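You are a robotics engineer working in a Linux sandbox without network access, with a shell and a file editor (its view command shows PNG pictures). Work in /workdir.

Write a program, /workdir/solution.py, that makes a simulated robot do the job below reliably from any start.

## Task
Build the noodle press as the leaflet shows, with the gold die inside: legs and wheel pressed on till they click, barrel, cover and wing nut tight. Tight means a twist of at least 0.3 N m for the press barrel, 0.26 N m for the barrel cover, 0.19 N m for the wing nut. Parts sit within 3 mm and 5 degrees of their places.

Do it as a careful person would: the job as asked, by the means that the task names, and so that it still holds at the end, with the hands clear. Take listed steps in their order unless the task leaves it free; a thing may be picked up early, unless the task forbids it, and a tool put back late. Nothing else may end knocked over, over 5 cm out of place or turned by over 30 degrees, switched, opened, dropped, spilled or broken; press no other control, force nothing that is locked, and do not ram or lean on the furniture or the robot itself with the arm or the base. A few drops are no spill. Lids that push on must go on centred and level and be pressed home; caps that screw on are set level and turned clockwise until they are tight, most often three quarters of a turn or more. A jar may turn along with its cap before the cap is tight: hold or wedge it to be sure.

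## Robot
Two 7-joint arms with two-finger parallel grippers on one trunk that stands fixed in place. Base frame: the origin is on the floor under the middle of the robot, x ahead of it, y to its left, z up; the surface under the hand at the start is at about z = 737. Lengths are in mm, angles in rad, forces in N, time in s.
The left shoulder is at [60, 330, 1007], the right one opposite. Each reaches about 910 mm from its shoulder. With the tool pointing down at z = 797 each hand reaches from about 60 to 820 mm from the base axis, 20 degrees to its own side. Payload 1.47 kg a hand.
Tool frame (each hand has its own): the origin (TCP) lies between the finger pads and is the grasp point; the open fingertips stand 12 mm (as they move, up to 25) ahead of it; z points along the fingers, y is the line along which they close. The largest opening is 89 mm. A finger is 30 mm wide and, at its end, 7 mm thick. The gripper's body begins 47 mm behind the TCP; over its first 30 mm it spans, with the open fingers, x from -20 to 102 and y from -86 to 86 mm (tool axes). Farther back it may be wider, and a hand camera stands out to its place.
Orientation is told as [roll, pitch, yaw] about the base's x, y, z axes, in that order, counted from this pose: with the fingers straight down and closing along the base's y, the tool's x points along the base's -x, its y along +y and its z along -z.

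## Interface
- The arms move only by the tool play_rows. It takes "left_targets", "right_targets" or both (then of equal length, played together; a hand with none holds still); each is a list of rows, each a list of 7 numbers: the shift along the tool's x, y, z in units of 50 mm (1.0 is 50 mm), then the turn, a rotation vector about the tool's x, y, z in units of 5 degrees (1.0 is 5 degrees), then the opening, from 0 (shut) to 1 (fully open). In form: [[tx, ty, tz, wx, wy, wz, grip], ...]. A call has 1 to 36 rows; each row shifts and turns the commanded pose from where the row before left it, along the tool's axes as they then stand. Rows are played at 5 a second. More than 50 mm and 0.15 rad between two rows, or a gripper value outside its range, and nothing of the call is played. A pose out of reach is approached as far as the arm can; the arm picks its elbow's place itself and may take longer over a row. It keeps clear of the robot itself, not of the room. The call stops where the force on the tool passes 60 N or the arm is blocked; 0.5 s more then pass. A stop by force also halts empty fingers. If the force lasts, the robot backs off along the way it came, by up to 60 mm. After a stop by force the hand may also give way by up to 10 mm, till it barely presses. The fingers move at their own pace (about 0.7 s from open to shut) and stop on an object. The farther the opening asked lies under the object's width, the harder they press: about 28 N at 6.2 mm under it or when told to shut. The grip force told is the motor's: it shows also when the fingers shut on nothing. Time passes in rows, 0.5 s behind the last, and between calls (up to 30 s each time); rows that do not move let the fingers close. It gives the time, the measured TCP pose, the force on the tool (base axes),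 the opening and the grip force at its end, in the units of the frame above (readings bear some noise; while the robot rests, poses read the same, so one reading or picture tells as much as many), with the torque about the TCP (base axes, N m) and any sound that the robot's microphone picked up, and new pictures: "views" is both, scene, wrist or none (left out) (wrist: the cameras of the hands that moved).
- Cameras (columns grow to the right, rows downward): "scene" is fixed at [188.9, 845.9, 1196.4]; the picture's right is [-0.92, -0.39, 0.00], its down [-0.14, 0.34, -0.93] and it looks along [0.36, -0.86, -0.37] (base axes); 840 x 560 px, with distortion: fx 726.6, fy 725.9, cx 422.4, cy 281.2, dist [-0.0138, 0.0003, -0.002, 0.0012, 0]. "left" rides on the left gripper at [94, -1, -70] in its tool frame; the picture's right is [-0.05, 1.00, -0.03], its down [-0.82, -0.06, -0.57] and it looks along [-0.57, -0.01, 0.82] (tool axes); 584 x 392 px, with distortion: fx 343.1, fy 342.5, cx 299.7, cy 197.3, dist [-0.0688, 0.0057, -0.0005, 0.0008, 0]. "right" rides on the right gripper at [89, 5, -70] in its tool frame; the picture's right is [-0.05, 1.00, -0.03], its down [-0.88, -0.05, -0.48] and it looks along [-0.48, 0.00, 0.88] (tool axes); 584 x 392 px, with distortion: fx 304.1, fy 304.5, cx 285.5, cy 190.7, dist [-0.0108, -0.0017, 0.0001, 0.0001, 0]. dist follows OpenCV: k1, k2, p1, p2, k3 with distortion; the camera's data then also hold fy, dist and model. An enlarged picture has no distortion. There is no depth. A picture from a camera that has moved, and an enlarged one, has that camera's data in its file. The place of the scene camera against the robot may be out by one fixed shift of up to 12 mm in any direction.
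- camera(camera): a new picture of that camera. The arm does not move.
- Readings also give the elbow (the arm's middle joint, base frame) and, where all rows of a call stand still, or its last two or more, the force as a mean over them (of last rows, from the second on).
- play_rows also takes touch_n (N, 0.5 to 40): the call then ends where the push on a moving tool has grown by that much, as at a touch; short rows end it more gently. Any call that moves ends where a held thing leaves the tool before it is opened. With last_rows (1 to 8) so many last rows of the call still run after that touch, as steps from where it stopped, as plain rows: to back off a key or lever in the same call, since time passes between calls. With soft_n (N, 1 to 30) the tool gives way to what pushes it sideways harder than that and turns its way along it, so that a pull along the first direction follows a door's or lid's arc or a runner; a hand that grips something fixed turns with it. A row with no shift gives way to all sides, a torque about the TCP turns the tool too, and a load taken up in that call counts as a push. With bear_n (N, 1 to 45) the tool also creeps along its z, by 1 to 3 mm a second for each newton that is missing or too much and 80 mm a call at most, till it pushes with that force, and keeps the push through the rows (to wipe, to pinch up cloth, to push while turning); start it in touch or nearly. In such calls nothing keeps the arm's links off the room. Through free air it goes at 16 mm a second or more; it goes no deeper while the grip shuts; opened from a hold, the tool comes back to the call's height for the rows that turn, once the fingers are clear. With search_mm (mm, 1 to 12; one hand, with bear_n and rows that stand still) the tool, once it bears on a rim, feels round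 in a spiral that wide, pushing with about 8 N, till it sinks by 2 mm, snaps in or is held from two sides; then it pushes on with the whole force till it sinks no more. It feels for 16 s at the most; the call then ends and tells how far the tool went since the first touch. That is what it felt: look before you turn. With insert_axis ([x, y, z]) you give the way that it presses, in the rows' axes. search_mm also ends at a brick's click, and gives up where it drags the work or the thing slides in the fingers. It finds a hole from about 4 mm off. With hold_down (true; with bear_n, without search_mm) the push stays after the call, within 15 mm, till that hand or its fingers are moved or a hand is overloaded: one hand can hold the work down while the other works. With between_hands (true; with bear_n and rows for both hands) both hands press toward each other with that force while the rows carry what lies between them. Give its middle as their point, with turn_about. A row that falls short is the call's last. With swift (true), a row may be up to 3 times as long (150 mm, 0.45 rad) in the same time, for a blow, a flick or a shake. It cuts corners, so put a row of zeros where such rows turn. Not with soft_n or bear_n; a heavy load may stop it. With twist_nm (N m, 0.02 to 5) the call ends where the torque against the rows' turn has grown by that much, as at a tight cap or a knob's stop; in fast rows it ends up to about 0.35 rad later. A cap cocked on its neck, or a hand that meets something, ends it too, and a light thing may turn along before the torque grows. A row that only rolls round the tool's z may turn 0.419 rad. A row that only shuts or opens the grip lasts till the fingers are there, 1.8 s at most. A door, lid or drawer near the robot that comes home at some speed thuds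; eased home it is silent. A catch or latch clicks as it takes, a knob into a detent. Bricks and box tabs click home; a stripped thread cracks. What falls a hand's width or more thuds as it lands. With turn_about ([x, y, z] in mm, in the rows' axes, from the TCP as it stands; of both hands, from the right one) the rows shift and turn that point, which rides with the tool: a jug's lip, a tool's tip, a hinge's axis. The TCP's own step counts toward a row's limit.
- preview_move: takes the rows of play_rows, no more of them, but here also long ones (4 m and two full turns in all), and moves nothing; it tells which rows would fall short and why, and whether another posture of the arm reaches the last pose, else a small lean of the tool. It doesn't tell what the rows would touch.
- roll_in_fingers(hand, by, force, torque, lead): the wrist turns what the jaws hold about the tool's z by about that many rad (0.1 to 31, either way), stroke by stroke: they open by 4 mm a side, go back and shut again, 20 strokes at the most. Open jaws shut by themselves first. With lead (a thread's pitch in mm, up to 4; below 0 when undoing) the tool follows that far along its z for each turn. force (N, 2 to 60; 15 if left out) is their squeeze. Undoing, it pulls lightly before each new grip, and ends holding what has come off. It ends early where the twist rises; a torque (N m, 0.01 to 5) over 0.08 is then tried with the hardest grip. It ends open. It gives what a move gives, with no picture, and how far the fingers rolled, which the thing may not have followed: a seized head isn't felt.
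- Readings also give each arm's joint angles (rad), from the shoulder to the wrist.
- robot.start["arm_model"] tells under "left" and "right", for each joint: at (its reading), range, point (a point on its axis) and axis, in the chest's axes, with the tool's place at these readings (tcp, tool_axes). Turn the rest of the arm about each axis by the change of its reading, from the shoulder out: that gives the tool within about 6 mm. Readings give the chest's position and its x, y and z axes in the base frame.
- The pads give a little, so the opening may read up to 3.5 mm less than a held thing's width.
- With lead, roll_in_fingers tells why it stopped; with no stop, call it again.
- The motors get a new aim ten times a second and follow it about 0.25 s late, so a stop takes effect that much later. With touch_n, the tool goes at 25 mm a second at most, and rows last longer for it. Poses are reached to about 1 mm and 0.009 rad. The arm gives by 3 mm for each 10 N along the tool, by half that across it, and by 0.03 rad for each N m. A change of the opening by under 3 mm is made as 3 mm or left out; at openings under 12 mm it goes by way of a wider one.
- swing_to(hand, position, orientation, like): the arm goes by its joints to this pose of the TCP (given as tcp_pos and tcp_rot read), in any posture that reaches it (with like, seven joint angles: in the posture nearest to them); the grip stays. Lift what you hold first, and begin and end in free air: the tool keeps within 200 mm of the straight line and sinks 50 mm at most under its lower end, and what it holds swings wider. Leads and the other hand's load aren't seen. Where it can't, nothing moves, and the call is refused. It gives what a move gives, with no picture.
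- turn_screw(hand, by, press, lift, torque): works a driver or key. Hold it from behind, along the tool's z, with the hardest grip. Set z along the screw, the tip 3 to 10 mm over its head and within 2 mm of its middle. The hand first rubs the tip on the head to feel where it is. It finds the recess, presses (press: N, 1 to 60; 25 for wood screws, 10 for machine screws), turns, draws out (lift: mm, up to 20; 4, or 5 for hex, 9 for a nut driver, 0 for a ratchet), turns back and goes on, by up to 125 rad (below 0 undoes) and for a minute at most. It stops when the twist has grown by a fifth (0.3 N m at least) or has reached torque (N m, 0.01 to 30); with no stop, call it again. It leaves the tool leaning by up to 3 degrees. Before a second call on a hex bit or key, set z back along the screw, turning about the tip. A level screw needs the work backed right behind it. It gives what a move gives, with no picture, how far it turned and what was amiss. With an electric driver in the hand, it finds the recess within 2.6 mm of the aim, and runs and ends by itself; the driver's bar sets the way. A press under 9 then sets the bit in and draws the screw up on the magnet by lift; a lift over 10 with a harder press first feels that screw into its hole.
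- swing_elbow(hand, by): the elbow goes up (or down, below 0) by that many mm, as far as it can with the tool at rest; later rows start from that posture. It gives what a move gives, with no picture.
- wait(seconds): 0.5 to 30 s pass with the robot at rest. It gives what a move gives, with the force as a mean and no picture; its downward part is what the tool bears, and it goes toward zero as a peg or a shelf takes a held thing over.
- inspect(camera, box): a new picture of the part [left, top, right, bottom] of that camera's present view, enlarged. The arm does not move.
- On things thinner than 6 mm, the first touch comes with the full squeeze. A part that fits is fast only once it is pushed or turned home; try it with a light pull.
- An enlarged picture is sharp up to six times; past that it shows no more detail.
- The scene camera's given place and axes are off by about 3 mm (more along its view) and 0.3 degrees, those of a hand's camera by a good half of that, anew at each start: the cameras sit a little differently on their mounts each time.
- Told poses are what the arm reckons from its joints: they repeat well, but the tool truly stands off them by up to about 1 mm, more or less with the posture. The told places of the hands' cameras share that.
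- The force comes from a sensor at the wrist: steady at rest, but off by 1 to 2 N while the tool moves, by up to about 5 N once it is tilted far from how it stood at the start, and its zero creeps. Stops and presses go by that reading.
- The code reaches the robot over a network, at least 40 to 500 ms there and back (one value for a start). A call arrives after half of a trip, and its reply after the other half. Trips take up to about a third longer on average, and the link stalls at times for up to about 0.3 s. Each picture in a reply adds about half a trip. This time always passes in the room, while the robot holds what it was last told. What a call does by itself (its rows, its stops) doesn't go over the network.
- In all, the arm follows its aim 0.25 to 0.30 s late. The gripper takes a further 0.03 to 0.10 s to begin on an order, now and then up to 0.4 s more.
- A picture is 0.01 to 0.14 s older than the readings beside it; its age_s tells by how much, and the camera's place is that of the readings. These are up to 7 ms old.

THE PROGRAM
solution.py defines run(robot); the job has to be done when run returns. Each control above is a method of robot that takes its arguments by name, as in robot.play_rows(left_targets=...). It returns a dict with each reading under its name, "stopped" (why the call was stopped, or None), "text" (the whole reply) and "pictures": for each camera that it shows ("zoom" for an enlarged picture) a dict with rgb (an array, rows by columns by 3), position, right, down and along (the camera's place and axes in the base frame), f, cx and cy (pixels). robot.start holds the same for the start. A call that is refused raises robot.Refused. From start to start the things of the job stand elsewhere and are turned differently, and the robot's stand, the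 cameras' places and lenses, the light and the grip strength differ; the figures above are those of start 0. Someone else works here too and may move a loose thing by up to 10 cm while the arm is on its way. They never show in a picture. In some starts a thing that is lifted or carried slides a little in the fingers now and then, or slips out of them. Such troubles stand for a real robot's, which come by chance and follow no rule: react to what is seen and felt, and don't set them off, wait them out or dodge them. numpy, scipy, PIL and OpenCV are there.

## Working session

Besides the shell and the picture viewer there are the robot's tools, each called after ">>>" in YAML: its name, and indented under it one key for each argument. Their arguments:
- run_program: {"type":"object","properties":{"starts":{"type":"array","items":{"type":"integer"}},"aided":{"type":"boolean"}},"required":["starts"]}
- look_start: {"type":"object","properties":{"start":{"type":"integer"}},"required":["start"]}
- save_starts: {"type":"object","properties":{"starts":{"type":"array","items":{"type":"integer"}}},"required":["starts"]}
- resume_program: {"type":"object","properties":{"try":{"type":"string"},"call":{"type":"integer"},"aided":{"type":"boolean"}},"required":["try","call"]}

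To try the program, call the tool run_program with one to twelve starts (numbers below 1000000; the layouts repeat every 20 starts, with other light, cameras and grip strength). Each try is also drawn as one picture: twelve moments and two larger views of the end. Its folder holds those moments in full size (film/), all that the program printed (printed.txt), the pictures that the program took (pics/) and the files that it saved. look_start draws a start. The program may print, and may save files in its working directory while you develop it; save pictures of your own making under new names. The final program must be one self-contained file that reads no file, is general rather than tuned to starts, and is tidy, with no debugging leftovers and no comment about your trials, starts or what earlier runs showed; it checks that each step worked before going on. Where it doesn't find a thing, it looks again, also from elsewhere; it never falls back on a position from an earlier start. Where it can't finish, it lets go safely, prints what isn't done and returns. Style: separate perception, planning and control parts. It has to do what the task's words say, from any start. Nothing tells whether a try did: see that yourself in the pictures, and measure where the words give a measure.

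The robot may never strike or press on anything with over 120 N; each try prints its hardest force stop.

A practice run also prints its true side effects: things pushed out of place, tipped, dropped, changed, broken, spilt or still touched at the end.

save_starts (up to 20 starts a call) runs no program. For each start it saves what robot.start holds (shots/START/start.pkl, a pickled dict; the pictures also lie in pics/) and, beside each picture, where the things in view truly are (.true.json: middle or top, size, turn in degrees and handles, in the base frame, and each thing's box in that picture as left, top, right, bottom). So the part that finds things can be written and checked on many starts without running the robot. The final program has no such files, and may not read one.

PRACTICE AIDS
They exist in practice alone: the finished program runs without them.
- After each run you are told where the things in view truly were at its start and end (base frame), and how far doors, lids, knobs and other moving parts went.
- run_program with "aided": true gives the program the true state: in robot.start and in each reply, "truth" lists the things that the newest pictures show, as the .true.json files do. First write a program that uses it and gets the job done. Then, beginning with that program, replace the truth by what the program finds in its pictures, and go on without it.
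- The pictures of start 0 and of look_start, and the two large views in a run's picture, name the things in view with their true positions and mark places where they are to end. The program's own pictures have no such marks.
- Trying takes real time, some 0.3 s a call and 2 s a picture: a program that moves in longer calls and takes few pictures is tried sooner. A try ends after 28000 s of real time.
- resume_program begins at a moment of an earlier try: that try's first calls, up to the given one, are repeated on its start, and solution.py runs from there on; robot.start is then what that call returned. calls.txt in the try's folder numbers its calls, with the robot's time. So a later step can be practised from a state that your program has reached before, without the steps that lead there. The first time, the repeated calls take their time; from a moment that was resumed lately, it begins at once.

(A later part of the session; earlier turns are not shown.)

```bash
cd /workdir && cat src/40_control.py
```

```text
# ======================================================================================
# Control
# ======================================================================================

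class Setback(Exception):
    """Something didn't go as planned; the step may be tried again."""


class Link:
    """The robot, with its newest readings and a count of the clicks that it has heard."""

    def __init__(self, robot):
        self.robot, self.readings, self.clicks = robot, dict(robot.start), 0

    def call(self, control, **arguments):
        try:
            reply = getattr(self.robot, control)(**arguments)
        except self.robot.Refused as refusal:
            raise Setback(f"the robot refused: {refusal}") from refusal
        self.readings.update(reply)
        self.clicks += any(sound in str(reply.get("heard")) for sound in ("snap", "click"))
        return reply


class Arm:
    """One arm with its gripper and camera. Its load is the thing that it carries, in the tool's frame."""
    MOST_ROWS = 36
    GIVE = np.array([0.2, 0.2, 0.45])
    FREE_TWIST = 0.11

    def __init__(self, link, hand):
        self.link, self.hand = link, hand
        self.asked, self.gripping, self.load = FULL_OPENING, False, None
        self.zero_force, self.zero_torque = np.zeros((2, 3))
        self.camera = HandCamera(link.robot.start["pictures"][hand], self.tool)

    def read(self, name):
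        return np.array(self.link.readings[f"{self.hand}_{name}"], float)

    @property
    def tool(self):
        return Pose(self.read("tcp_pos"), Rotation.from_euler("xyz", self.read("tcp_rot")).as_matrix() @ DOWN)

    @property
    def joints(self):
        return self.read("joint angles")

    @property
    def opening(self):
        return float(self.read("grip_width"))

    @property
    def force(self):
        return self.read("contact_force") - self.zero_force

    @property
    def held(self):
        return self.load.at(self.tool @ self.load.pose)

    def hold(self, thing):
        self.load = thing.at(self.tool.inverse() @ thing.pose)

    def tare(self):
        self.zero_force, self.zero_torque = self.read("contact_force"), self.read("wrist_torque")

    def twist(self, centre):
        """The torque on the tool, in N m, anticlockwise round the upright through centre."""
        return (self.read("wrist_torque") - self.zero_torque + np.cross(self.tool.p - centre, self.force) / 1000)[2]

    def picture(self, box):
        picture = self.link.call("inspect", camera=self.hand, box=box)["pictures"]["zoom"]
        return self.camera.view(picture, self.tool, self.opening)

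    def look(self, points, margin):
        """An enlarged view of the points."""
        around = np.vstack([points + margin * way for way in (X, -X, Y, -Y, Z, -Z)])
        return self.picture(self.camera.box(self.tool, around))

    def scan(self, count):
        return [self.picture(box) for box in self.camera.tiles(count)]

    def rows(self, poses, stride, roll):
        """Rows that lead through the poses, by stride mm and roll rad at most."""
        rows = []
        for here, there in zip([self.tool, *poses], poses):
            shift, twist = here.local(there.p), turn_vector(here.R.T @ there.R)
            count = int(np.ceil(max(norm(shift) / stride, norm(twist) / roll) - 1e-4))
            rows += [[*(shift @ turn(twist * k / count) / (50 * count)), *(twist / (5 * DEG * count))]
                     for k in range(count)]
        return rows

    def play(self, poses, stride=45.0, roll=0.145, rest=0, **guards):
        """Goes through the poses and stands still for some rows; tells why it was stopped, if it was."""
        rows = self.rows(poses, stride, roll) + [[0] * 6] * rest
        rows = [[*map(float, row), self.asked / FULL_OPENING] for row in rows]
        for first in range(0, len(rows), self.MOST_ROWS):
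            targets = {f"{self.hand}_targets": rows[first:first + self.MOST_ROWS]}
            stopped = self.link.call("play_rows", **targets, **guards)["stopped"]
            if self.load and (self.opening < 2.5 or "left the tool" in str(stopped)):
                raise Setback("it slipped out of the fingers")
            if stopped:
                return stopped
        return None

    def move(self, poses, **manner):
        stopped = self.play(poses, **manner)
        if stopped:
            raise Setback(f"the {self.hand} arm was stopped: {stopped}")

    def swing(self, pose, joints):
        orientation = Rotation.from_matrix(pose.R @ DOWN).as_euler("xyz")
        self.link.call("swing_to", hand=self.hand, position=pose.p.tolist(), orientation=orientation.tolist(),
                       like=np.clip(joints, -3, 3).tolist())

    def settle(self, pose, point):
        """Goes to the pose, and makes up for friction in the joints at a point given in the tool's frame."""
        self.move([pose], stride=8, rest=1)
        for _ in range(3):
            miss = pose(point) - self.tool(point)
            if norm(miss[:2]) > 0.3:
                self.move([self.tool.shifted(miss)], rest=1)

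    def push(self, way, force, stride=1.5):
        """Goes along the way until it meets that force; tells whether it did."""
        return bool(self.play([self.tool.shifted(way)], stride, touch_n=force))

    def feel_for_hole(self, reach):
        self.play([], rest=8, bear_n=6, search_mm=reach, insert_axis=(-Z @ self.tool.R).tolist())

    def lean_toward(self, force):
        """One step that brings the force on the tool near to this one."""
        self.play([self.tool @ Pose(self.GIVE * ((self.force - force) @ self.tool.R))], stride=3)

    def relax(self):
        """Gives way to what pushes on the tool."""
        for _ in range(5):
            if norm(self.force) > 4:
                self.lean_toward(0)

    def press(self, force, depth):
        """Pushes straight down ever harder, until there is a click, that force is met or the tool is that deep."""
        clicks, top = self.link.clicks, self.tool.p[2]
        for _ in range(12):
            if self.link.clicks == clicks and self.force[2] < force and top - self.tool.p[2] < depth:
                self.lean_toward(min(self.force[2] + 9, force + 4) * Z)
        self.relax()

    def set_opening(self, opening):
        self.asked = float(np.clip(opening, 0, FULL_OPENING))
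        self.play([], rest=1)

    def grip(self, width, squeeze):
        self.tare()
        self.gripping = True
        self.set_opening(width - squeeze)
        if not -4.5 < self.opening - width < 2.5:
            self.set_opening(max(width, self.opening) + ROOM)
            self.gripping = False
            self.withdraw()
            raise Setback("the fingers missed it")

    def release(self):
        self.relax()
        self.gripping, self.load = False, None
        self.set_opening(self.opening + ROOM + 1)

    def withdraw(self):
        self.move([self.tool.backed(STANDOFF + 10)], stride=14, rest=2)

    def circling(self, centre, arc):
        return [self.tool.turned(turn(-a * Z), centre) for a in np.linspace(0, arc, int(abs(arc) / 0.11) + 2)[1:]]

    def screw(self, centre, arc, torque):
        """Turns what the fingers hold clockwise round the upright through centre; tells whether it came tight.

        Once the thread no longer runs freely, it goes in small steps. It is tight at its hard stop, where the twist
        rises well over the torque that is asked for or, having passed that, falls again as the pads slip.
        """
        start, peak = self.joints[6], 0.0
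        for _ in range(100):
            left = arc - abs(self.joints[6] - start)
            if left < 0.15:
                break
            if self.twist(centre) < self.FREE_TWIST:
                if not self.play(self.circling(centre, left), bear_n=4, twist_nm=self.FREE_TWIST):
                    break
            self.move(self.circling(centre, 0.12 * torque), rest=1)
            peak = max(peak, self.twist(centre))
            if peak > 1.9 * torque or peak > max(1.15 * torque, 2 * self.twist(centre)):
                return True
        return False


class Hands:
    """Both arms, led along the planner's ways. While one works, the other waits at its side or holds on."""

    def __init__(self, link, planner):
        self.planner = planner
        self.arms = {hand: Arm(link, hand) for hand in HANDS}

    def follow(self, arm, pose, rest=0):
        opening = arm.opening if arm.load else max(arm.opening, arm.asked)
        way = self.planner.route(arm.hand, arm.tool, arm.joints, pose, Hull(opening, arm.opening, arm.load))
        arm.move(way, stride=30 if arm.load else 48, rest=rest)

    def raise_to(self, arm, pose):
        """Brings the arm to a pose high over the work, with its elbow up."""
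        if self.planner.scene and arm.tool.p[2] < self.planner.scene.base.pose.p[2] + 260:
            self.follow(arm, pose)
        joints = self.planner.arms[arm.hand].solve([pose])[0][0]
        if norm(arm.tool.p - pose.p) > 10 or np.abs(joints - arm.joints).max() > 0.35:
            arm.swing(pose, joints)

    def park(self, hand):
        self.raise_to(self.arms[hand], self.planner.parking(hand))

    def use(self, hand):
        if not self.arms[OTHER[hand]].gripping:
            self.park(OTHER[hand])
        return self.arms[hand]

    def travel(self, hand, pose):
        """Brings a hand to the pose and to rest."""
        arm = self.use(hand)
        self.follow(arm, pose, rest=2)
        return arm
```

```bash
cd /workdir && cat src/50_job.py
```

```text
# ======================================================================================
# The job
# ======================================================================================

TOLD_SURFACE = 737.0
ATTEMPTS = 6
MOST_STROKES = 24


class Lookout:
    """Moves the cameras about to find the parts, and keeps the scene up to date."""

    def __init__(self, hands, planner):
        self.hands, self.planner = hands, planner
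        self.uncalibrated = set(HANDS)

    @property
    def scene(self):
        return self.planner.scene

    def calibrate(self, arm):
        if arm.hand in self.uncalibrated:
            views = [arm.look(arm.tool([(3, 47 * side, 0)]), 30) for side in (1, -1)]
            if arm.camera.calibrate(views, arm.tool, arm.opening):
                self.uncalibrated.remove(arm.hand)

    def overview(self, centre, tiles):
        """Views of the whole board, from its front and from behind."""
        views = []
        for hand, from_behind in itertools.product(HANDS, (False, True)):
            arm = self.hands.use(hand)
            self.hands.raise_to(arm, self.planner.station(hand, arm.camera.mount, centre, from_behind))
            arm.set_opening(FULL_OPENING)
            self.calibrate(arm)
            views += arm.scan(tiles)
        return views

    def survey(self):
        """Finds the base and the parts."""
        base = find_base([view for arm in self.hands.arms.values() for view in arm.scan(1)], TOLD_SURFACE)
        ahead = np.mean([arm.tool.p for arm in self.hands.arms.values()], 0) * (1, 1, 0) + (150, 0, TOLD_SURFACE)
        base = base or find_base(self.overview(Pose(ahead, turn(-np.pi / 2 * Z)), 1), TOLD_SURFACE)
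        if base is None:
            raise Setback("the press's base is nowhere to be seen")
        views = self.overview(base.pose, 3)
        self.planner.scene = Scene(fit_base(fit_base(base, views, 3), views, 1))
        self.seek(list(STEPS), views)
        self.scene.note_stands()
        self.gauge()

    def gauge(self):
        """Touches the base: its height then tells the size of the kit."""
        grasp = self.planner.over(self.scene.base.pose.p, 0)
        arm = self.hands.travel(grasp.hand, grasp.pick.backed(100))
        view = arm.look(self.scene.base.corners, 8)
        base = track([self.scene.base], view, freedom(3, 0, 0.02), self.scene.others("base"))
        arm.asked = 0
        arm.move([grasp.pick.shifted(base.pose.p - self.scene.base.pose.p).backed(9)], stride=18, rest=1)
        if arm.push(-18 * Z, 3, stride=1):
            sight = base.middle - view.camera.p
            growth = (arm.tool(Z * fingertip(0)) - base.pose.p)[2] / (base.pose.p - view.camera.p)[2]
            base = moved(base, np.r_[growth * sight, 0, 0, 0, growth])
        arm.move([arm.tool.backed(40)])
        self.scene.things = {name: rescaled(thing, base.scale) for name, thing in self.scene.things.items()}
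        self.scene.things["base"] = base

    def circle(self, name, thing, distance):
        """Brings the nearer hand to two places from which it sees the thing, and yields its arm at each."""
        arm, eyes = self.hands.use(self.planner.nearest_hand(thing.middle)), []
        arm.asked = FULL_OPENING
        for _ in range(2):
            pose = self.planner.viewpoint(arm.hand, arm.camera.mount, arm.joints, name, thing, distance, eyes)
            self.hands.travel(arm.hand, pose)
            eyes.append(pose(arm.camera.mount.p))
            yield arm

    def examine(self, name, guess):
        """Looks closely at a guessed part; enters it into the scene if it is there, and else strikes it out."""
        self.scene.things[name] = guess
        views = [arm.look(guess.corners, 25) for arm in self.circle(name, guess, 175 + 1.2 * guess.extent)]
        thing = self.scene.recognise(name, guess, views)
        del self.scene.things[name]
        if thing:
            self.scene.things[name] = self.scene.above_ground(thing)
            if thing.shape is NUT:
                self.scene.note_peg(thing, views)
        return bool(thing)

    def seek(self, names, views):
        """Searches the views for these parts, and has a closer look at what is doubtful."""
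        examined = []
        for name, thing in self.scene.identify(names, views):
            new = all(apart(thing, other) for other in examined if other.shape is thing.shape)
            if name not in self.scene.things and new and sum(other.shape is thing.shape for other in examined) < 4:
                examined.append(thing)
                self.examine(name, thing)

    def locate(self, name):
        """A part as it lies now: where it last was, or else near there, or else anywhere."""
        def confirmed():
            return name in self.scene.things and self.examine(name, self.scene.things[name])

        last = self.scene.things.get(name)
        if confirmed():
            return
        if last:
            self.seek([name], [view for arm in self.circle(name, last, 330) for view in arm.scan(3)])
            if confirmed():
                return
        self.seek([name], self.overview(self.scene.base.pose, 3))
        if not confirmed():
            raise Setback("it is nowhere to be seen")

    def recheck(self, arm, name):
        """Has a last look at a part from where the arm is; gives how far it is from where it was thought to be."""
        known = self.scene.things[name]
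        seen = track([known], arm.look(known.corners, 10), loose(known, 2, 0.01), self.scene.others(name))
        if seen.score < 0.4 or norm(seen.middle - known.middle) > 8:
            raise Setback("it is no longer where it was")
        self.scene.things[name] = seen
        return seen.middle - known.middle

    def seat(self, arm, step, cover):
        """A part's seat as the arm's camera sees it past the cover or, if it is hidden, as it was last seen."""
        things, shift = self.scene.things, np.zeros(3)
        centre = self.scene.seat(step).pose.p
        for name, spread, reach in zip(step.on, (1.5, (0.7, 0.7, 0.3)), (5, 2)):
            known = things[name].shifted(shift)
            view = arm.look(known.corners[norm((known.corners - centre)[:, :2], axis=1) < 85], 6)
            others = [cover, *(things[key] for key in things if key not in (name, step.name))]
            seen = track([known], view, freedom(spread, 0, 0.01 * bool(known.shape.period)), others, reach)
            if seen.score < 0.35 and exposure(known, view, others) < 0.15:
                continue
            if seen.score < 0.35:
                raise Setback(f"the {name} is not where it was")
            shift, things[name] = seen.middle - things[name].middle, seen
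        return self.scene.seat(step)

    def load(self, arm):
        """The thing that the arm holds, as its camera sees it."""
        held = arm.held
        seen = track_held(held, arm.look(np.vstack([held.corners, held.corners - 15 * Z]), 6), arm.tool, arm.opening)
        if seen.score < 0.4:
            raise Setback("it isn't in the fingers as it should be")
        arm.hold(seen)
        return seen


class Assembly:
    """Takes the leaflet's steps one after the other."""
    AWKWARD = 20.0

    def __init__(self, robot):
        self.link, self.planner = Link(robot), Planner(robot.start)
        self.hands = Hands(self.link, self.planner)
        self.lookout = Lookout(self.hands, self.planner)
        self.taken_at, self.failed, self.clicks_before = None, [], 0

    @property
    def scene(self):
        return self.planner.scene

    @property
    def clicked(self):
        return self.link.clicks > self.clicks_before

    def build(self):
        left = list(STEPS.values())
        try:
            self.lookout.survey()
            while left:
                self.persist(left[0])
                del left[0]
        except Setback as setback:
            print(f"Stopped at the {left[0].name}: {setback}. Not done: {', '.join(step.name for step in left)}.")
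        for hand in HANDS:
            with contextlib.suppress(Setback):
                self.hands.park(hand)

    def persist(self, step):
        """Tries a step a few times, with the hands emptied after each setback."""
        self.failed, self.clicks_before = [], self.link.clicks
        for attempt in range(1, ATTEMPTS + 1):
            try:
                return self.mount(step)
            except Setback:
                for arm in self.hands.arms.values():
                    self.empty(arm, step.name)
                if attempt == ATTEMPTS:
                    raise

    def empty(self, arm, name):
        """Puts back what a hand still carries and lets go; what it has lost is taken to lie under it."""
        if arm.load and arm.opening > 2.5:
            with contextlib.suppress(Setback):
                self.lay_down(arm, name, self.taken_at)
        if arm.load:
            self.scene.things[name] = self.scene.fallen(arm.held)
            arm.load = None
        if arm.gripping:
            arm.release()
            with contextlib.suppress(Setback):
                arm.withdraw()

    def mount(self, step):
        """Brings a part to its seat unless it is there, and makes it fast."""
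        self.lookout.locate(step.name)
        if not self.scene.is_seated(step):
            grasp = self.choose_grasp(step)
            arm = self.take(step.name, grasp)
            self.place(arm, step, grasp.place)
            self.check(arm, step)
        if step.clicks and not self.clicked:
            self.tamp(step)
        if step.clicks and not self.clicked:
            self.tug(step)
        if step.twist:
            self.tighten(step)

    def choose_grasp(self, step):
        """The grasp for a part; one that lies awkwardly is first laid somewhere better."""
        grasp = self.planner.transfer(step, self.failed)
        if grasp.cost > self.AWKWARD:
            relay = self.planner.relay(step.name, self.failed)
            if relay.cost < grasp.cost:
                self.lay_down(self.take(step.name, relay), step.name, relay.place)
                self.lookout.locate(step.name)
                grasp = self.planner.transfer(step, self.failed)
        return grasp

    def reach_for(self, name, grasp):
        """Brings the open fingers round a part; where they have to graze the ground, they feel for it."""
        if grasp.hand is None:
            raise Setback("no hand can get at it")
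        arm = self.hands.use(grasp.hand)
        arm.asked = grasp.opening
        self.hands.travel(arm.hand, grasp.pick.backed(STANDOFF))
        pick = grasp.pick.shifted(self.lookout.recheck(arm, name))
        tips = grasp.pick(Hull(grasp.opening, grasp.width).points[0])
        grazing = (tips[:, 2] - self.scene.ground(tips)).min() < 3
        pick = pick.shifted(3 * grazing * Z)
        arm.move([pick.backed(STANDOFF - 10)], stride=8)
        if arm.play([pick], stride=5, touch_n=6) and pick.local(arm.tool.p)[2] < -2.5:
            arm.move([pick.backed(STANDOFF)], stride=12)
            raise Setback("something is in the fingers' way")
        if grazing:
            arm.push(-8 * Z, 2, stride=1)
        return arm

    def take(self, name, grasp):
        self.failed += [grasp.pick] if grasp.hand else []
        arm = self.reach_for(name, grasp)
        arm.grip(grasp.width, GRIPS[STEPS[name].shape].squeeze)
        self.taken_at, thing = arm.tool, self.scene.things.pop(name)
        arm.hold(thing.shifted(-arm.tool.local(thing.middle)[1] * arm.tool.R[:, 1]))
        arm.move([arm.tool.shifted(22 * Z)], stride=6)
        self.failed.pop()
        self.clicks_before = self.link.clicks
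        return arm

    def let_go(self, arm, name):
        self.scene.things[name] = arm.held
        arm.release()
        arm.withdraw()

    def lay_down(self, arm, name, pose):
        self.hands.travel(arm.hand, pose.shifted(HOVER * Z))
        arm.tare()
        arm.push(-(HOVER + 2) * Z, 3, stride=2.5)
        self.let_go(arm, name)

    def place(self, arm, step, pose):
        """Carries the load to its seat, lines it up by sight, sets it in and lets go."""
        hover = (step.entry * self.scene.base.scale + HOVER) * Z
        self.hands.travel(arm.hand, pose.shifted(hover))
        for _ in range(3):
            held = self.lookout.load(arm)
            pose = lined_up(arm.tool, held, self.lookout.seat(arm, step, held))
            if self.insert(arm, step, pose):
                return self.let_go(arm, step.name)
            arm.relax()
            arm.move([arm.tool.shifted((pose.p + hover - arm.tool.p) * Z)], stride=8, rest=2)
        raise Setback("it doesn't go into its seat")

    def insert(self, arm, step, pose):
        """Lowers the load until the tool is at the pose, feeling for the way in; tells whether it got there."""
        def gap():
            return arm.tool(arm.load.pose.p)[2] - pose(arm.load.pose.p)[2]

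        entry = step.entry * arm.load.scale + 3
        arm.move([pose.shifted(min(entry + 15, gap()) * Z)], stride=10)
        arm.settle(pose.shifted(entry * Z), arm.load.pose.p)
        arm.tare()
        arm.push(-(gap() + 10) * Z, 3)
        for reach in (0, 2.5, 4):
            if gap() > step.slack and reach:
                arm.feel_for_hole(reach)
            if gap() > step.slack:
                arm.push(-(gap() + 10) * Z, 4)
        if gap() > step.slack and not self.clicked:
            return False
        if step.clicks and not self.clicked:
            arm.press(28, 5)
        return True

    def check(self, arm, step):
        """Makes sure by sight that a part sits in its seat."""
        placed = self.scene.things[step.name]
        seat, upright = self.lookout.seat(arm, step, placed), placed.upright()
        sunk = np.clip(seat.pose.p[2] - upright.pose.p[2], 0, step.travel * placed.scale)
        guesses = [upright.shifted(seat.pose.p - upright.pose.p - sunk * Z), placed]
        seen = track(guesses, arm.look(placed.corners, 10), loose(placed, 1.5, 0.03), self.scene.others(step.name))
        self.scene.things[step.name] = seen
        if seen.score < 0.4 or not self.scene.is_seated(step):
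            raise Setback("it doesn't sit as it should")
        self.scene.things[step.name] = seen.upright()

    def tamp(self, step):
        """Presses a part home from above with the fingertips."""
        thing = self.scene.things[step.name]
        grasp = self.planner.over(thing.point(thing.shape.height * Z), 13 if thing.shape is WHEEL else 0)
        arm = self.hands.travel(grasp.hand, grasp.pick.backed(STANDOFF))
        top = grasp.pick.shifted(self.lookout.recheck(arm, step.name))
        arm.set_opening(grasp.width)
        arm.settle(top.backed(10), 0 * Z)
        arm.tare()
        arm.push(-18 * Z, 4)
        arm.press(49, 6)
        arm.withdraw()

    def tug(self, step):
        """Tries with a light pull whether a part is fast."""
        grasp = self.planner.stroke(step.name, HANDS)
        arm = self.reach_for(step.name, grasp)
        arm.grip(grasp.width, FULL_OPENING)
        fast = arm.push(12 * Z, 3, stride=1)
        arm.push(-20 * Z, 4)
        arm.press(28, 5)
        arm.release()
        arm.withdraw()
        if not (fast or self.clicked):
            raise Setback("it doesn't click home")

    def tighten(self, step):
        """Screws a part down, while the other hand holds what would turn along, and checks that it has gone down."""
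        turning, bracing = self.planner.team(step)
        if bracing:
            helper = self.reach_for(step.brace, bracing)
            helper.grip(bracing.width, FULL_OPENING)
            helper.relax()
        arm = self.reach_for(step.name, turning)
        tight = self.wind(arm, step, turning)
        arm.withdraw()
        if bracing:
            helper.release()
            helper.withdraw()
        self.check(arm, step)
        if not (tight and self.scene.is_screwed_down(step)):
            raise Setback("it doesn't screw down tight")

    def wind(self, arm, step, grasp):
        """Turns a part stroke by stroke; tells whether it came tight."""
        for _ in range(MOST_STROKES):
            arm.grip(grasp.width, FULL_OPENING)
            thing, start = self.scene.things[step.name], arm.tool
            tight = arm.screw(thing.middle, grasp.arc, step.twist)
            spin = turn(Z * heading((arm.tool.R @ start.R.T)[:, 0]))
            pose = thing.pose.turned(spin, thing.middle).shifted((arm.tool.p - start.p) * Z)
            self.scene.things[step.name] = thing.at(pose)
            arm.release()
            if tight:
                return True
            grasp = self.planner.stroke(step.name, [arm.hand])
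            if grasp.hand is None:
                break
            way_back = self.planner.arms[arm.hand].sweep(arm.tool, arm.joints, grasp.pick)
            arm.move(way_back[::-2][::-1], roll=0.3, swift=True)
            arm.move([grasp.pick], rest=1)
        return False


def run(robot):
    Assembly(robot).build()
```

```bash
cd /workdir && cat src/20_fit.py src/22_camera.py
```

```text
# ======================================================================================
# Perception
# ======================================================================================

SHAPE_ERROR = 0.003
TONES = np.array([[1, 0, 1 / 3], [-1, -1, 1 / 3], [0, 1, 1 / 3]])


class View:
    """An undistorted picture with its camera's pose, and the edges found in it."""
    BINS = 12

    def __init__(self, picture, camera, fingers=()):
        self.rgb, self.camera, self.fingers = picture["rgb"], camera, list(fingers)
        self.f, self.centre = picture["f"], np.array([picture["cx"], picture["cy"]]) - 0.5
        self.size = np.array(self.rgb.shape[1::-1])

    def project(self, points):
        local = self.camera.local(points)
        return self.f * local[..., :2] / np.maximum(local[..., 2:], 1.0) + self.centre

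    def ray(self, pixels):
        flat = (np.asarray(pixels, float) - self.centre) / self.f
        return unit(flat @ self.camera.R[:, :2].T + self.camera.axis)

    def on_level(self, pixels, z):
        rays = self.ray(pixels)
        return self.camera.p + rays * (z - self.camera.p[2]) / np.minimum(rays[..., 2:], -1e-3)

    def pixels_per_mm(self, point):
        return self.f / max(self.camera.local(point)[2], 1.0)

    def shows(self, pixels, margin=3):
        return ((pixels >= margin) & (pixels < self.size - margin - 1)).all(-1)

    @cached_property
    def edgels(self):
        """Sub-pixel places, normals and strengths (0 to 1) of the picture's colour edges."""
        image = cv2.GaussianBlur(self.rgb.astype(np.float32), (0, 0), 0.8)
        gx, gy = (cv2.Scharr(image, cv2.CV_32F, *d) / 32 for d in ((1, 0), (0, 1)))
        xx, yy, xy = (gx * gx).sum(2), (gy * gy).sum(2), (gx * gy).sum(2)
        size = np.sqrt((xx + yy + np.hypot(xx - yy, 2 * xy)) / 2)
        contrast = np.sqrt(((gx * gx + gy * gy) / (image + 40) ** 2).sum(2))
        floor = max(0.012, 2.5 * np.median(contrast))
        rows, columns = np.nonzero(contrast > floor)
        angle = np.arctan2(2 * xy[rows, columns], (xx - yy)[rows, columns]) / 2
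        places, normals, here = np.c_[columns, rows], np.c_[np.cos(angle), np.sin(angle)], size[rows, columns]
        before, after = (ndimage.map_coordinates(size, (places + s * normals).T[::-1], order=1) for s in (-1, 1))
        peak = (here > before) & (here >= after)
        places = places + normals * ((after - before) / (2 * (2 * here - before - after) + 1e-9))[:, None]
        return places[peak], normals[peak], np.minimum(1.0, contrast[rows, columns][peak] / (2 * floor))

    @cached_property
    def distances(self):
        """For each edge direction, every pixel's distance to such an edge, in quarter pixels."""
        places, normals, strengths = self.edgels
        columns, rows = np.clip(np.rint(places).astype(int), 0, self.size - 1).T
        angles = heading(normals.T)
        maps = []
        for k in range(self.BINS):
            chosen = (np.abs(wrap(angles - k * np.pi / self.BINS, np.pi)) < 0.26) & (strengths > 0.6)
            free = np.ones(self.size[::-1], np.uint8)
            free[rows[chosen], columns[chosen]] = 0
            maps.append(np.minimum(4 * cv2.distanceTransform(free, cv2.DIST_L2, 3), 255).astype(np.uint8))
        return np.array(maps)

    @cached_property
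    def tree(self):
        return cKDTree(self.keys(*self.edgels[:2]))

    @staticmethod
    def keys(places, normals):
        nx, ny = normals.T
        return np.c_[places, 4 * (nx * nx - ny * ny), 8 * nx * ny]

    def trace(self, thing, points, tangents):
        """Pixels and picture normals of a thing's edge points."""
        pixels = self.project(thing.point(points))
        along = unit(self.project(thing.point(points + 0.1 * tangents)) - pixels)
        return pixels, along[:, ::-1] * [1, -1]

    def support(self, pixels, normals, tolerance):
        """How near (0 to 1) each pixel is to an edge of its direction; 0 outside the picture."""
        bins = np.rint(np.arctan2(normals[..., 1], normals[..., 0]) * self.BINS / np.pi).astype(int) % self.BINS
        cells = np.clip(np.rint(pixels).astype(int), 0, self.size - 1)
        table = np.exp(-0.5 * (np.arange(256) / 4 / tolerance) ** 2).astype(np.float32)
        return table[self.distances[bins, cells[..., 1], cells[..., 0]]] * self.shows(pixels, 0)

    def best_shift(self, pixels, normals, reach):
        """The shift, within reach pixels, that lays these edge points best on the picture's edges."""
        thin = max(1, len(pixels) // 160)
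        pixels, normals = pixels[::thin], normals[::thin]
        step = max(1.0, reach / 14)
        shifts = square_grid(reach, step)
        while True:
            merit = self.support(pixels + shifts[:, None], normals, max(1.0, 0.7 * step)).mean(1)
            best = shifts[np.argsort(-merit)[:10]]
            if step <= 1:
                return best[0]
            step = max(1.0, step / 2.5)
            shifts = (best[:, None] + square_grid(2 * step, step)).reshape(-1, 2)

    def match(self, pixels, normals):
        """Each point's offset along its normal to the nearest like edge, and the trust in that match."""
        places, found, strengths = self.edgels
        if len(places) == 0:
            return np.zeros(len(pixels)), np.zeros(len(pixels))
        nearest = self.tree.query(self.keys(pixels, normals))[1]
        gap = places[nearest] - pixels
        offset = (gap * normals).sum(1)
        aside = (gap ** 2).sum(1) - offset ** 2
        alike = np.abs((found[nearest] * normals).sum(1))
        return offset, strengths[nearest] * (alike > 0.9) * (aside < 6 + 0.3 * offset ** 2)


def freedom(shift, tilt, spin=0.0, size=0.0, axes=np.eye(3), axis=Z):
    """How far a fit may move a thing: columns of spreads of (shift, turn, scale)."""
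    spread = np.zeros((7, 8))
    spread[:3, :3] = axes * shift
    spread[3:6, 3:6] = (np.eye(3) - np.outer(axis, axis)) @ (axes * tilt)
    spread[3:6, 6] = spin * axis
    spread[6, 7] = size
    return spread


def loose(thing, shift, tilt):
    """The freedom of a thing that may be off in every way."""
    return freedom(shift, tilt, max(tilt, 0.03) * bool(thing.shape.period), axis=thing.pose.axis)


def moved(thing, change):
    """The thing shifted, turned about its middle and rescaled by a (shift, turn, scale) vector."""
    R, scale = turn(change[3:6]) @ thing.pose.R, thing.scale * (1 + change[6])
    return replace(thing, pose=Pose(thing.middle + change[:3] - R @ (scale * thing.shape.middle), R), scale=scale)


def pixel_gradients(view, world, normals):
    """How far each point's pixel moves along its normal for each mm that the point moves."""
    local = view.camera.local(world)
    depth = local[:, 2:]
    slope = np.c_[normals, -(normals * local[:, :2] / depth).sum(1)] * view.f / depth
    return slope @ view.camera.R.T


def fit(guess, views, spread, reach=6.0, others=(), slack=0.4, coarse=1.0):
    """Lays a thing's edges on those of the views, each of which may be off by about slack mm."""
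    spread = np.c_[np.eye(7)[6] * SHAPE_ERROR, spread]
    shared = spread.shape[1]
    thing, state = guess, np.zeros(shared + 2 * len(views))
    own = [slice(shared + 2 * i, shared + 2 * i + 2) for i in range(len(views))]
    zooms = [view.pixels_per_mm(guess.middle) for view in views]
    marks = []
    for round_, tolerance in enumerate(np.geomspace(coarse, 0.2, 12)):
        if round_ % 5 == 0:
            edges = [thing.edges(v.camera.p, [*others, *v.fingers]) for v in views]
        normal, pull, marks = np.eye(len(state)), -state, [np.zeros(10)]
        for view, (points, tangents), mine, zoom in zip(views, edges, own, zooms):
            pixels, normals = view.trace(thing, points, tangents)
            if round_ == 0 and reach and view.shows(pixels).sum() > 8:
                state[mine] = view.best_shift(pixels, normals, reach * zoom) / (slack * zoom)
                pull[mine] = -state[mine]
            pixels = pixels + state[mine] * slack * zoom
            shown = view.shows(pixels)
            if shown.sum() < 8:
                continue
            world, pixels, normals = thing.point(points[shown]), pixels[shown], normals[shown]
            offset, trust = view.match(pixels, normals)
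            width = max(0.6, tolerance * zoom)
            weight = trust * np.exp(-0.5 * (offset / width) ** 2) / width ** 2 * min(1, 80 / len(points))
            slope = pixel_gradients(view, world, normals)
            arm = world - thing.middle
            rows = np.zeros((len(world), len(state)))
            rows[:, :shared] = np.c_[slope, np.cross(arm, slope), (slope * arm).sum(1)] @ spread
            rows[:, mine] = normals * slack * zoom
            normal += rows.T @ (rows * weight[:, None])
            pull += rows.T @ (weight * offset)
            marks.append(trust * np.exp(-0.5 * (offset / max(0.8, 0.3 * zoom)) ** 2))
        state = state + np.linalg.solve(normal, pull)
        thing = moved(guess, spread @ state[:shared])
    discord = np.mean(state[shared:] ** 2) if views else 0.0
    score = np.concatenate(marks).mean() / (1 + (discord / 25) ** 2)
    return replace(moved(guess, spread[:, 1:] @ state[1:shared]), score=float(score))


def camera_pose(picture):
    u, _, v = np.linalg.svd(np.c_[picture["right"], picture["down"], picture["along"]])
    return Pose(np.array(picture["position"], float), u @ v)


class HandCamera:
    """A hand's camera: its lens, and its true place on the gripper."""

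    def __init__(self, picture, tool):
        self.mount = tool.inverse() @ camera_pose(picture)
        self.correction = Pose()
        self.size = np.array(picture["rgb"].shape[1::-1])
        self.f, self.centre = picture["f"], np.array([picture["cx"], picture["cy"]])
        self.barrel = picture.get("dist", [0])[0]

    def view(self, picture, tool, opening):
        pad = Pose(np.array([0, opening / 2, fingertip(opening)]))
        fingers = [Thing(FINGER, tool @ spun(a) @ pad, 1.0) for a in (0, np.pi)]
        return View(picture, camera_pose(picture) @ self.correction, fingers)

    def box(self, tool, points):
        """The part of the picture to enlarge so that it shows these points."""
        local = (tool @ self.mount).local(points)
        flat = np.clip(local[:, :2] / np.maximum(local[:, 2:], 1.0), -1.2, 1.2)
        pixels = self.f * flat * (1 + self.barrel * (flat ** 2).sum(1, keepdims=True)) + self.centre
        low, high = np.clip([pixels.min(0), pixels.max(0)], 0, self.size - 1)
        half = (self.size - 1) * np.clip(((high - low) / (self.size - 1)).max(), 1 / 6, 1) / 2
        middle = np.clip((low + high) / 2, half, self.size - 1 - half)
        return np.round([*(middle - half), *(middle + half)], 1).tolist()

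    def tiles(self, count):
        """Overlapping boxes, count by count, that cover the picture."""
        span = (self.size - 1) * min(1.0, 1.075 / count)
        lefts, tops = np.linspace(0, self.size - 1 - span, count).T
        return [np.round([x, y, x + span[0], y + span[1]], 1).tolist() for y in tops for x in lefts]

    def calibrate(self, views, tool, opening):
        """Sets the camera's place right by where it sees its own fingers; tells whether that worked."""
        outline = FINGER_OUTLINE + (0, opening / 2, fingertip(opening))
        jaws = Thing(Shape("jaws", [Strokes(outline * (1, side, 1)) for side in (1, -1)], 0.5), tool, 1.0)
        for view in views:
            view.fingers = []
        seen = max((fit(jaws, views, freedom(2, 0.001, 0.001), reach, slack=0.02, coarse=coarse)
                    for reach, coarse in ((5, 1), (0, 3))), key=lambda thing: thing.score)
        if seen.score < 0.75:
            return False
        true_mount = seen.pose.inverse() @ tool @ self.mount
        self.correction, self.mount = self.correction @ self.mount.inverse() @ true_mount, true_mount
        return True
```

```bash
cd /workdir && cat src/24_search.py src/26_scene.py
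```

```text
def showing(views, thing):
    """The views in which a good part of the thing lies."""
    return [v for v in views if v.shows(v.project(thing.corners[::5])).mean() > 0.15]


def exposure(thing, view, others):
    """The share of a thing's edges that the view shows past the other things and the fingers."""
    shown = thing.edges(view.camera.p, [*others, *view.fingers], 400)[0]
    return view.shows(view.project(thing.point(shown))).sum() / len(thing.edges(view.camera.p, most=400)[0])


def agreement(thing, view, tolerance):
    """The share of a thing's edges that lie within about tolerance mm of a like edge in the view."""
    pixels, normals = view.trace(thing, *thing.edges(view.camera.p, most=150))
    return view.support(pixels, normals, tolerance * view.pixels_per_mm(thing.middle)).mean()


def covered(view, things, margin):
    """A mask of the pixels within margin of these things; of those that others may lie on, only the edges count."""
    mask = np.zeros(view.size[::-1], np.uint8)
    for thing in things:
        if thing.shape in (BASE, PLATE, BOWL):
            points, tangents = thing.edges(view.camera.p)
            ends = np.stack([points + way * thing.shape.step * tangents for way in (-0.6, 0.6)], 1)
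            cv2.polylines(mask, list(np.clip(view.project(thing.point(ends)), -3e4, 3e4).astype(np.int32)), False, 1, 2)
        else:
            outline = cv2.convexHull(np.clip(view.project(thing.corners), -3e4, 3e4).astype(np.int32))
            cv2.fillConvexPoly(mask, outline, 1)
    return cv2.dilate(mask, np.ones((2 * margin + 1,) * 2)) > 0


def colour(thing, views, others=()):
    """Logarithms of a thing's red to green, its blue to green and its brightness, against what lies around it."""
    contrasts = []
    for view in showing(views, thing):
        reach = 1.5 * thing.extent * view.pixels_per_mm(thing.middle)
        pixels = np.rint(view.project(thing.middle) + square_grid(reach, reach / 16)).astype(int)
        pixels = pixels[view.shows(pixels)]
        pixels = pixels[~covered(view, [*others, *view.fingers], 1)[pixels[:, 1], pixels[:, 0]]]
        on = thing.hides(view.camera.p + 2000 * view.ray(pixels), view.camera.p)
        if on.sum() > 8 and (~on).sum() > 8:
            tones = np.log(view.rgb[pixels[:, 1], pixels[:, 0]] + 8.0) @ TONES
            contrasts.append(tones[on] - np.median(tones[~on], 0))
    return np.median(np.vstack(contrasts), 0) if contrasts else None


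def free_edges(view, height, region, known, cell):
    """Slopes, directions and lengths of the view's edges that lie in the region and on no known thing."""
    places, normals, strengths = view.edgels
    ground = view.on_level(places, height)
    columns, rows = np.clip(np.rint(places).astype(int), 0, view.size - 1).T
    drawn = np.zeros(view.size[::-1], np.uint8)
    drawn[rows, columns] = strengths > 0.7
    _, chains, stats, _ = cv2.connectedComponentsWithStats(drawn)
    long = (stats[chains[rows, columns], cv2.CC_STAT_AREA] >= 8) & (strengths > 0.7)
    chosen = np.nonzero(long & region(ground, 30) & ~covered(view, [*known, *view.fingers], 4)[rows, columns])[0]
    if len(chosen) < 40:
        return None
    pixel = view.camera.local(ground)[:, 2] / view.f
    thin = max(1, int(1.3 * cell / np.median(pixel[chosen])))
    angles = heading(normals.T) % np.pi
    chosen = chosen[::thin][np.argsort(angles[chosen[::thin]])]
    rays = view.ray(places[chosen])
    return (np.tile((rays[:, :2] / rays[:, 2:]).T, 3), np.concatenate([angles[chosen] + k * np.pi for k in (-1, 0, 1)]),
            np.tile((pixel * thin)[chosen], 3))


def vote(view, thing, edges, cell, count):
    """The thing at its likeliest level shifts: each edge in the view votes with each like edge of the thing."""
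    slopes, angles, lengths = edges
    eye = view.camera.p
    centred = thing.shifted(eye + np.r_[slopes.mean(1), 1] * (thing.middle - eye)[2] - thing.middle)
    points, tangents = centred.edges(eye, most=110)
    own_angles = heading(view.trace(centred, points, tangents)[1].T) % np.pi
    first, last = np.searchsorted(angles, [own_angles - 0.2, own_angles + 0.2])
    own = np.repeat(np.arange(len(points)), last - first)
    if len(own) == 0:
        return []
    seen = np.arange(len(own)) + (last - np.cumsum(last - first))[own]
    offsets = (thing.point(points) - eye).T / cell
    cells = [np.rint(slopes[k][seen] * offsets[2][own] - offsets[k][own]).astype(int) for k in (0, 1)]
    corner = np.array([c.min() - 5 for c in cells])
    size = np.array([c.max() + 6 for c in cells]) - corner
    tally = np.bincount((cells[0] - corner[0]) * size[1] + cells[1] - corner[1], lengths[seen], size.prod())
    tally = tally.reshape(size).astype(np.float32) / (len(points) * cell)
    tally = cv2.GaussianBlur(tally, (0, 0), 0.8) - 0.7 * cv2.blur(tally, (9, 9))
    found = []
    for _ in range(count):
        _, top, _, peak = cv2.minMaxLoc(tally)
        found.append(replace(thing.shifted([*(cell * (corner + peak[::-1])), 0]), score=top))
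        cv2.circle(tally, peak, int(thing.shape.radius / cell), 0, -1)
    return found


def rests(shape, tier):
    """Turns in which a shape may rest: standing (tier 0), lying or leaning (1), propped on an edge (2), anyhow (3)."""
    def round_about(step, period=2 * np.pi):
        return [turn(Z * a) for a in np.arange(0, max(period, 0.01) - 1e-6, step)]

    step = min(15 * DEG, 7 / shape.extent)
    standing = round_about(step, 0 if shape is WHEEL else shape.period)
    if tier == 0:
        return standing
    if tier == 3:
        return [a @ turn(Y * tilt) @ s for tilt in np.arange(36, 181 if shape.lying else 90, 24) * DEG
                for a in round_about(24 * DEG) for s in round_about(30 * DEG, shape.period)]
    if shape.lying is None:
        return [a @ turn(X * tier * 13 * DEG) @ a.T @ s for a in round_about(np.pi / 3 / tier) for s in standing]
    slopes = [0 * X] if tier == 1 else np.array([Y, -Y, X, -X][:4 if shape.period else 2]) * 6.5 / shape.extent
    return [a @ turn(slope) @ turn(Y * shape.lying) for a in round_about(step) for slope in slopes]


def apart(a, b):
    """Whether two things are far enough from each other to be two."""
    return norm((a.middle - b.middle)[:2]) > 0.6 * (a.shape.radius + b.shape.radius) * a.scale


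def proposals(models, views, region, known, count):
    """The likeliest places of any of the models, each with the view that suggests it."""
    cell = np.clip(models[0].extent / 25, 1.2, 4.0)
    found = []
    for view in views:
        edges = free_edges(view, models[0].middle[2], region, known, cell)
        if edges:
            found += [(thing, view) for model in models for thing in vote(view, model, edges, cell, count)]
    found = sorted((f for f in found if region(f[0].middle, 0)), key=lambda f: -f[0].score)[:20 * count]
    chosen = []
    for thing, view in sorted(found, key=lambda f: -f[0].score * agreement(f[0], f[1], 0.7 * cell) ** 2):
        if sum(not apart(thing, other) for other, _ in chosen) < 2:
            chosen.append((thing, view))
    return chosen[:2 * count]


def best_spin(thing, view):
    spins = [thing.at(thing.pose @ spun(a)) for a in np.arange(0, thing.shape.period, 4 * DEG)]
    return max(spins, key=lambda spin: agreement(spin, view, 1.0))


def confirm(guess, source, views, known):
    """A proposal moved along its line of sight to where all the views agree, and fitted to them."""
    sight = (guess.middle - source.camera.p) / (guess.middle - source.camera.p)[2]
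    views = showing(views, guess)
    rises = np.arange(-14, 20, 2.0)
    merit = -1e-3 * np.abs(rises)
    for view in views:
        points, tangents = guess.edges(view.camera.p, [*known, *view.fingers])
        pixels = view.project(guess.point(points) + rises[:, None, None] * sight)
        merit += view.support(pixels, view.trace(guess, points, tangents)[1], view.pixels_per_mm(guess.middle)).sum(1)
    thing = guess.shifted(rises[merit.argmax()] * sight)
    if thing.shape is WHEEL:
        thing = best_spin(thing, source)
    for coarse in (1.5, 0.8):
        thing = fit(thing, views, loose(thing, 3, 0.1), 3, known, slack=0.8, coarse=coarse)
        if thing.score < 0.3:
            break
    return thing


def track(guesses, view, spread, others, reach=6.0):
    """The best fit, in one near view, of any of the guesses."""
    best = replace(guesses[0], score=0.0)
    for guess in guesses:
        best = max(best, fit(guess, [view], spread, reach, others, slack=0.02), key=lambda thing: thing.score)
        if best.score > 0.62:
            break
    return best


def track_held(guess, view, tool, opening):
    """Where a held thing is, which may have slid down or swung in the fingers. The ring is squeezed oval there."""
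    if guess.shape is RING:
        squash = 1 - opening / grip_width(guess)
        oval = replace(guess, pose=guess.pose @ spun(heading(tool.R[:, 0] @ guess.pose.R)),
                       scale=guess.scale * np.array([1 + squash, 1 - squash, 1]))
        return replace(track([oval], view, freedom((3, 0.3, 0.3), 0, axes=tool.R), ()), scale=guess.scale)
    pad = tool((0, 0, 15))
    guesses = [guess.at(guess.pose.turned(turn(swing * tool.R[:, 1]), pad).shifted(-slide * Z))
               for slide, swing in ((0, 0), (10, 0), (20, 0), (0, 0.2), (0, -0.2), (0, 0.4), (0, -0.4))]
    spread = freedom((4, 1, 4), (0.04, 0.1, 0.04), 0.08 * bool(guess.shape.period), axes=tool.R, axis=guess.pose.axis)
    return track(guesses, view, spread, ())


def rescaled(thing, scale):
    return moved(thing, np.r_[np.zeros(6), scale / thing.scale - 1])


def fit_base(guess, views, coarse, rise=6.0):
    """The base, which is level, with its size fitted too."""
    return fit(guess, showing(views, guess), freedom((6, 6, rise), 0, 0.03, 0.03), 3 * coarse, slack=0.8, coarse=coarse)


def find_base(views, surface):
    """The base, seen from afar on a surface of about this height, or None."""
    models = [Thing(BASE, spun(a).shifted((surface + 25) * Z), 1.15) for a in np.arange(0, 2 * np.pi, 6 * DEG)]
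    found = [(fit(guess, [view], freedom((8, 8, 0.1), 0, 0.06, 0.04), 0, coarse=4), view)
             for guess, view in proposals(models, views, lambda p, margin: norm(p[..., :2], axis=-1) < 900, (), 4)]
    base, source = max(found, key=lambda pair: pair[0].score, default=(None, None))
    if base is None or base.score < 0.48:
        return None
    sight = base.middle - source.camera.p
    along = [moved(base, np.r_[k * sight, 0, 0, 0, k]) for k in np.arange(-0.06, 0.061, 0.005)]
    return max(along, key=lambda b: sum(agreement(b, view, 2.0) for view in views) - abs(b.scale - 1.15))


def vicinity(thing, reach):
    """A region for the middles of things near this one; their edges, which are asked for with a margin, lie wider."""
    def region(points, margin):
        return norm((points - thing.middle)[..., :2], axis=-1) < reach + thing.extent * (margin > 0) + margin
    return region


class Scene:
    """What is known of the work place: the base, which tells where its board lies, the parts, and their stands."""
    BY_SIZE = (PLATE, WHEEL, BARREL, BOWL, COVER, PISTON, RING, DIE, LEG, WASHER, NUT)
    CLEAR, DOUBTFUL = 0.55, 0.3

    def __init__(self, base):
        self.things, self.stands = {"base": base}, []

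    @property
    def base(self):
        return self.things["base"]

    def others(self, name):
        return [thing for key, thing in self.things.items() if key != name]

    def in_area(self, points, margin):
        """Which points lie on the board or near it."""
        flat, (low, high) = self.base.pose.local(points)[..., :2], BOARD[:, :2] * self.base.scale
        return ((flat > low - 90 - margin) & (flat < high + 70 + margin)).all(-1)

    def ground(self, points):
        """The heights of base, board or table under points, where these lie well within their edges."""
        local = self.base.pose.local(points) / self.base.scale
        heights = np.full(len(local), BOARD[0, 2])
        for low, high in (BOARD, BASE_BLOCK):
            heights[((local > low + 3) & (local < high - 3))[:, :2].all(1)] = high[2]
        return self.base.pose.p[2] + self.base.scale * heights

    def above_ground(self, thing):
        """The thing, raised if it seems to be sunk into what it lies on."""
        return thing.shifted(Z * np.clip((self.ground(thing.corners) - thing.corners[:, 2]).max(), 0, 6))

    def fallen(self, thing):
        """The thing as it would lie if it fell straight down."""
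        fall = (thing.corners[:, 2] - self.ground(thing.corners)).min()
        return thing.shifted(-fall * Z)

    def merit(self, name, thing, views):
        """A sighting's score, less what speaks against it: its colour, its height, or another part in its place."""
        others = self.others(name)
        if not all(apart(thing, other) for other in others if other.shape is thing.shape):
            return 0.0
        hue = colour(thing, views, others)
        off_colour = 0 if hue is None else sum(max(0.0, sign * (limit - hue[k])) for k, sign, limit in STEPS[name].hue)
        sunk = self.base.point(BOARD[0])[2] - 6 - thing.corners[:, 2].min()
        return thing.score - 0.02 * max(0.0, sunk) - 0.7 * off_colour

    def sightings(self, shape, tier, views, region, height, others, count):
        """Fits of a shape to whatever looks like it in the region, on ground of about this height."""
        models = [Thing(shape, Pose(R=R), self.base.scale) for R in rests(shape, tier)]
        models = [model.shifted(Z * (height - model.corners[:, 2].min())) for model in models]
        return [confirm(guess, view, views, others) for guess, view in proposals(models, views, region, others, count)]

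    def identify(self, names, views):
        """Enters those of the parts that show clearly in the views; gives the doubtful sightings, likeliest first."""
        doubtful, floors = [], [(self.in_area, self.base.point(BOARD[1])[2])]
        if "collar plate" in self.things and self.is_seated(STEPS["collar plate"]):
            plate = self.things["collar plate"]
            floors.append((vicinity(plate, plate.extent), plate.middle[2]))
        for tier, shape, floor in itertools.product(range(4), self.BY_SIZE, floors):
            wanted = [name for name in names if STEPS[name].shape is shape and name not in self.things]
            if not wanted:
                continue
            found = self.sightings(shape, tier, views, *floor, self.others(None), len(wanted) + 2)
            rated = [(self.merit(name, thing, views), name, thing) for thing in found for name in wanted]
            for merit, name, thing in sorted(rated, key=lambda entry: -entry[0]):
                if name not in self.things and merit > self.CLEAR and self.merit(name, thing, views) > self.CLEAR:
                    self.things[name] = thing
                elif merit > self.DOUBTFUL:
                    doubtful.append((merit, name, thing))
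        return [entry[1:] for entry in sorted(doubtful, key=lambda entry: -entry[0]) if entry[1] not in self.things]

    def recognise(self, name, guess, views):
        """The part as near views show it at about the guessed place, or None."""
        others, height = self.others(name), guess.corners[:, 2].min()
        found = [confirm(guess, views[0], views, others)]
        for tier in range(4):
            if max(self.merit(name, thing, views) for thing in found) < 0.62:
                found += self.sightings(guess.shape, tier, views, vicinity(guess, 30), height, others, 2)
        best = max(found, key=lambda thing: self.merit(name, thing, views))
        return best if self.merit(name, best, views) > 0.47 else None

    def note_stands(self):
        """Takes it that a stand is under each flat part that lies level above the board."""
        for thing in self.things.values():
            rise = (thing.pose.p[2] - self.ground([thing.middle])[0]) / thing.scale
            if thing.shape in (DIE, RING, WASHER, PLATE) and rise > 2.5:
                radius = 0.8 * thing.shape.radius
                stand = Shape("stand", [Lathe([(0, 0), (radius, 0), (radius, 6), (0, 6)])], 4)
                self.stands.append(Thing(stand, Pose(thing.pose.p - rise * thing.scale * Z), thing.scale))

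    def note_peg(self, nut, views):
        """Enters the nut's peg, if it stands close to it."""
        pegs = self.sightings(PEG, 0, views, vicinity(nut, 45), self.base.point(BOARD[1])[2], self.others(None), 2)
        self.stands += [peg for peg in pegs if peg.score > 0.5]

    def seat(self, step):
        """The part as it is to sit on the parts under it."""
        under, guide = self.things[step.on[0]], self.things[step.on[-1]]
        place = under.point(step.seat) + (guide.middle - under.middle) * (1, 1, 0)
        return Thing(step.shape, Pose(place, self.base.pose.R), self.base.scale)

    def is_seated(self, step):
        thing, seat = self.things[step.name], self.seat(step)
        off = thing.middle - seat.middle
        askew = abs(wrap(heading(seat.pose.R.T @ thing.pose.R[:, 0]), PLATE.period)) if thing.shape is PLATE else 0
        return (norm(off[:2]) < 2.8 and -5 - step.travel * thing.scale < off[2] < step.slack + 1
                and max(thing.tilt, askew) < 4 * DEG)

    def is_screwed_down(self, step):
        thing = self.things[step.name]
        return (self.seat(step).middle - thing.middle)[2] > 0.5 * step.travel * thing.scale
```

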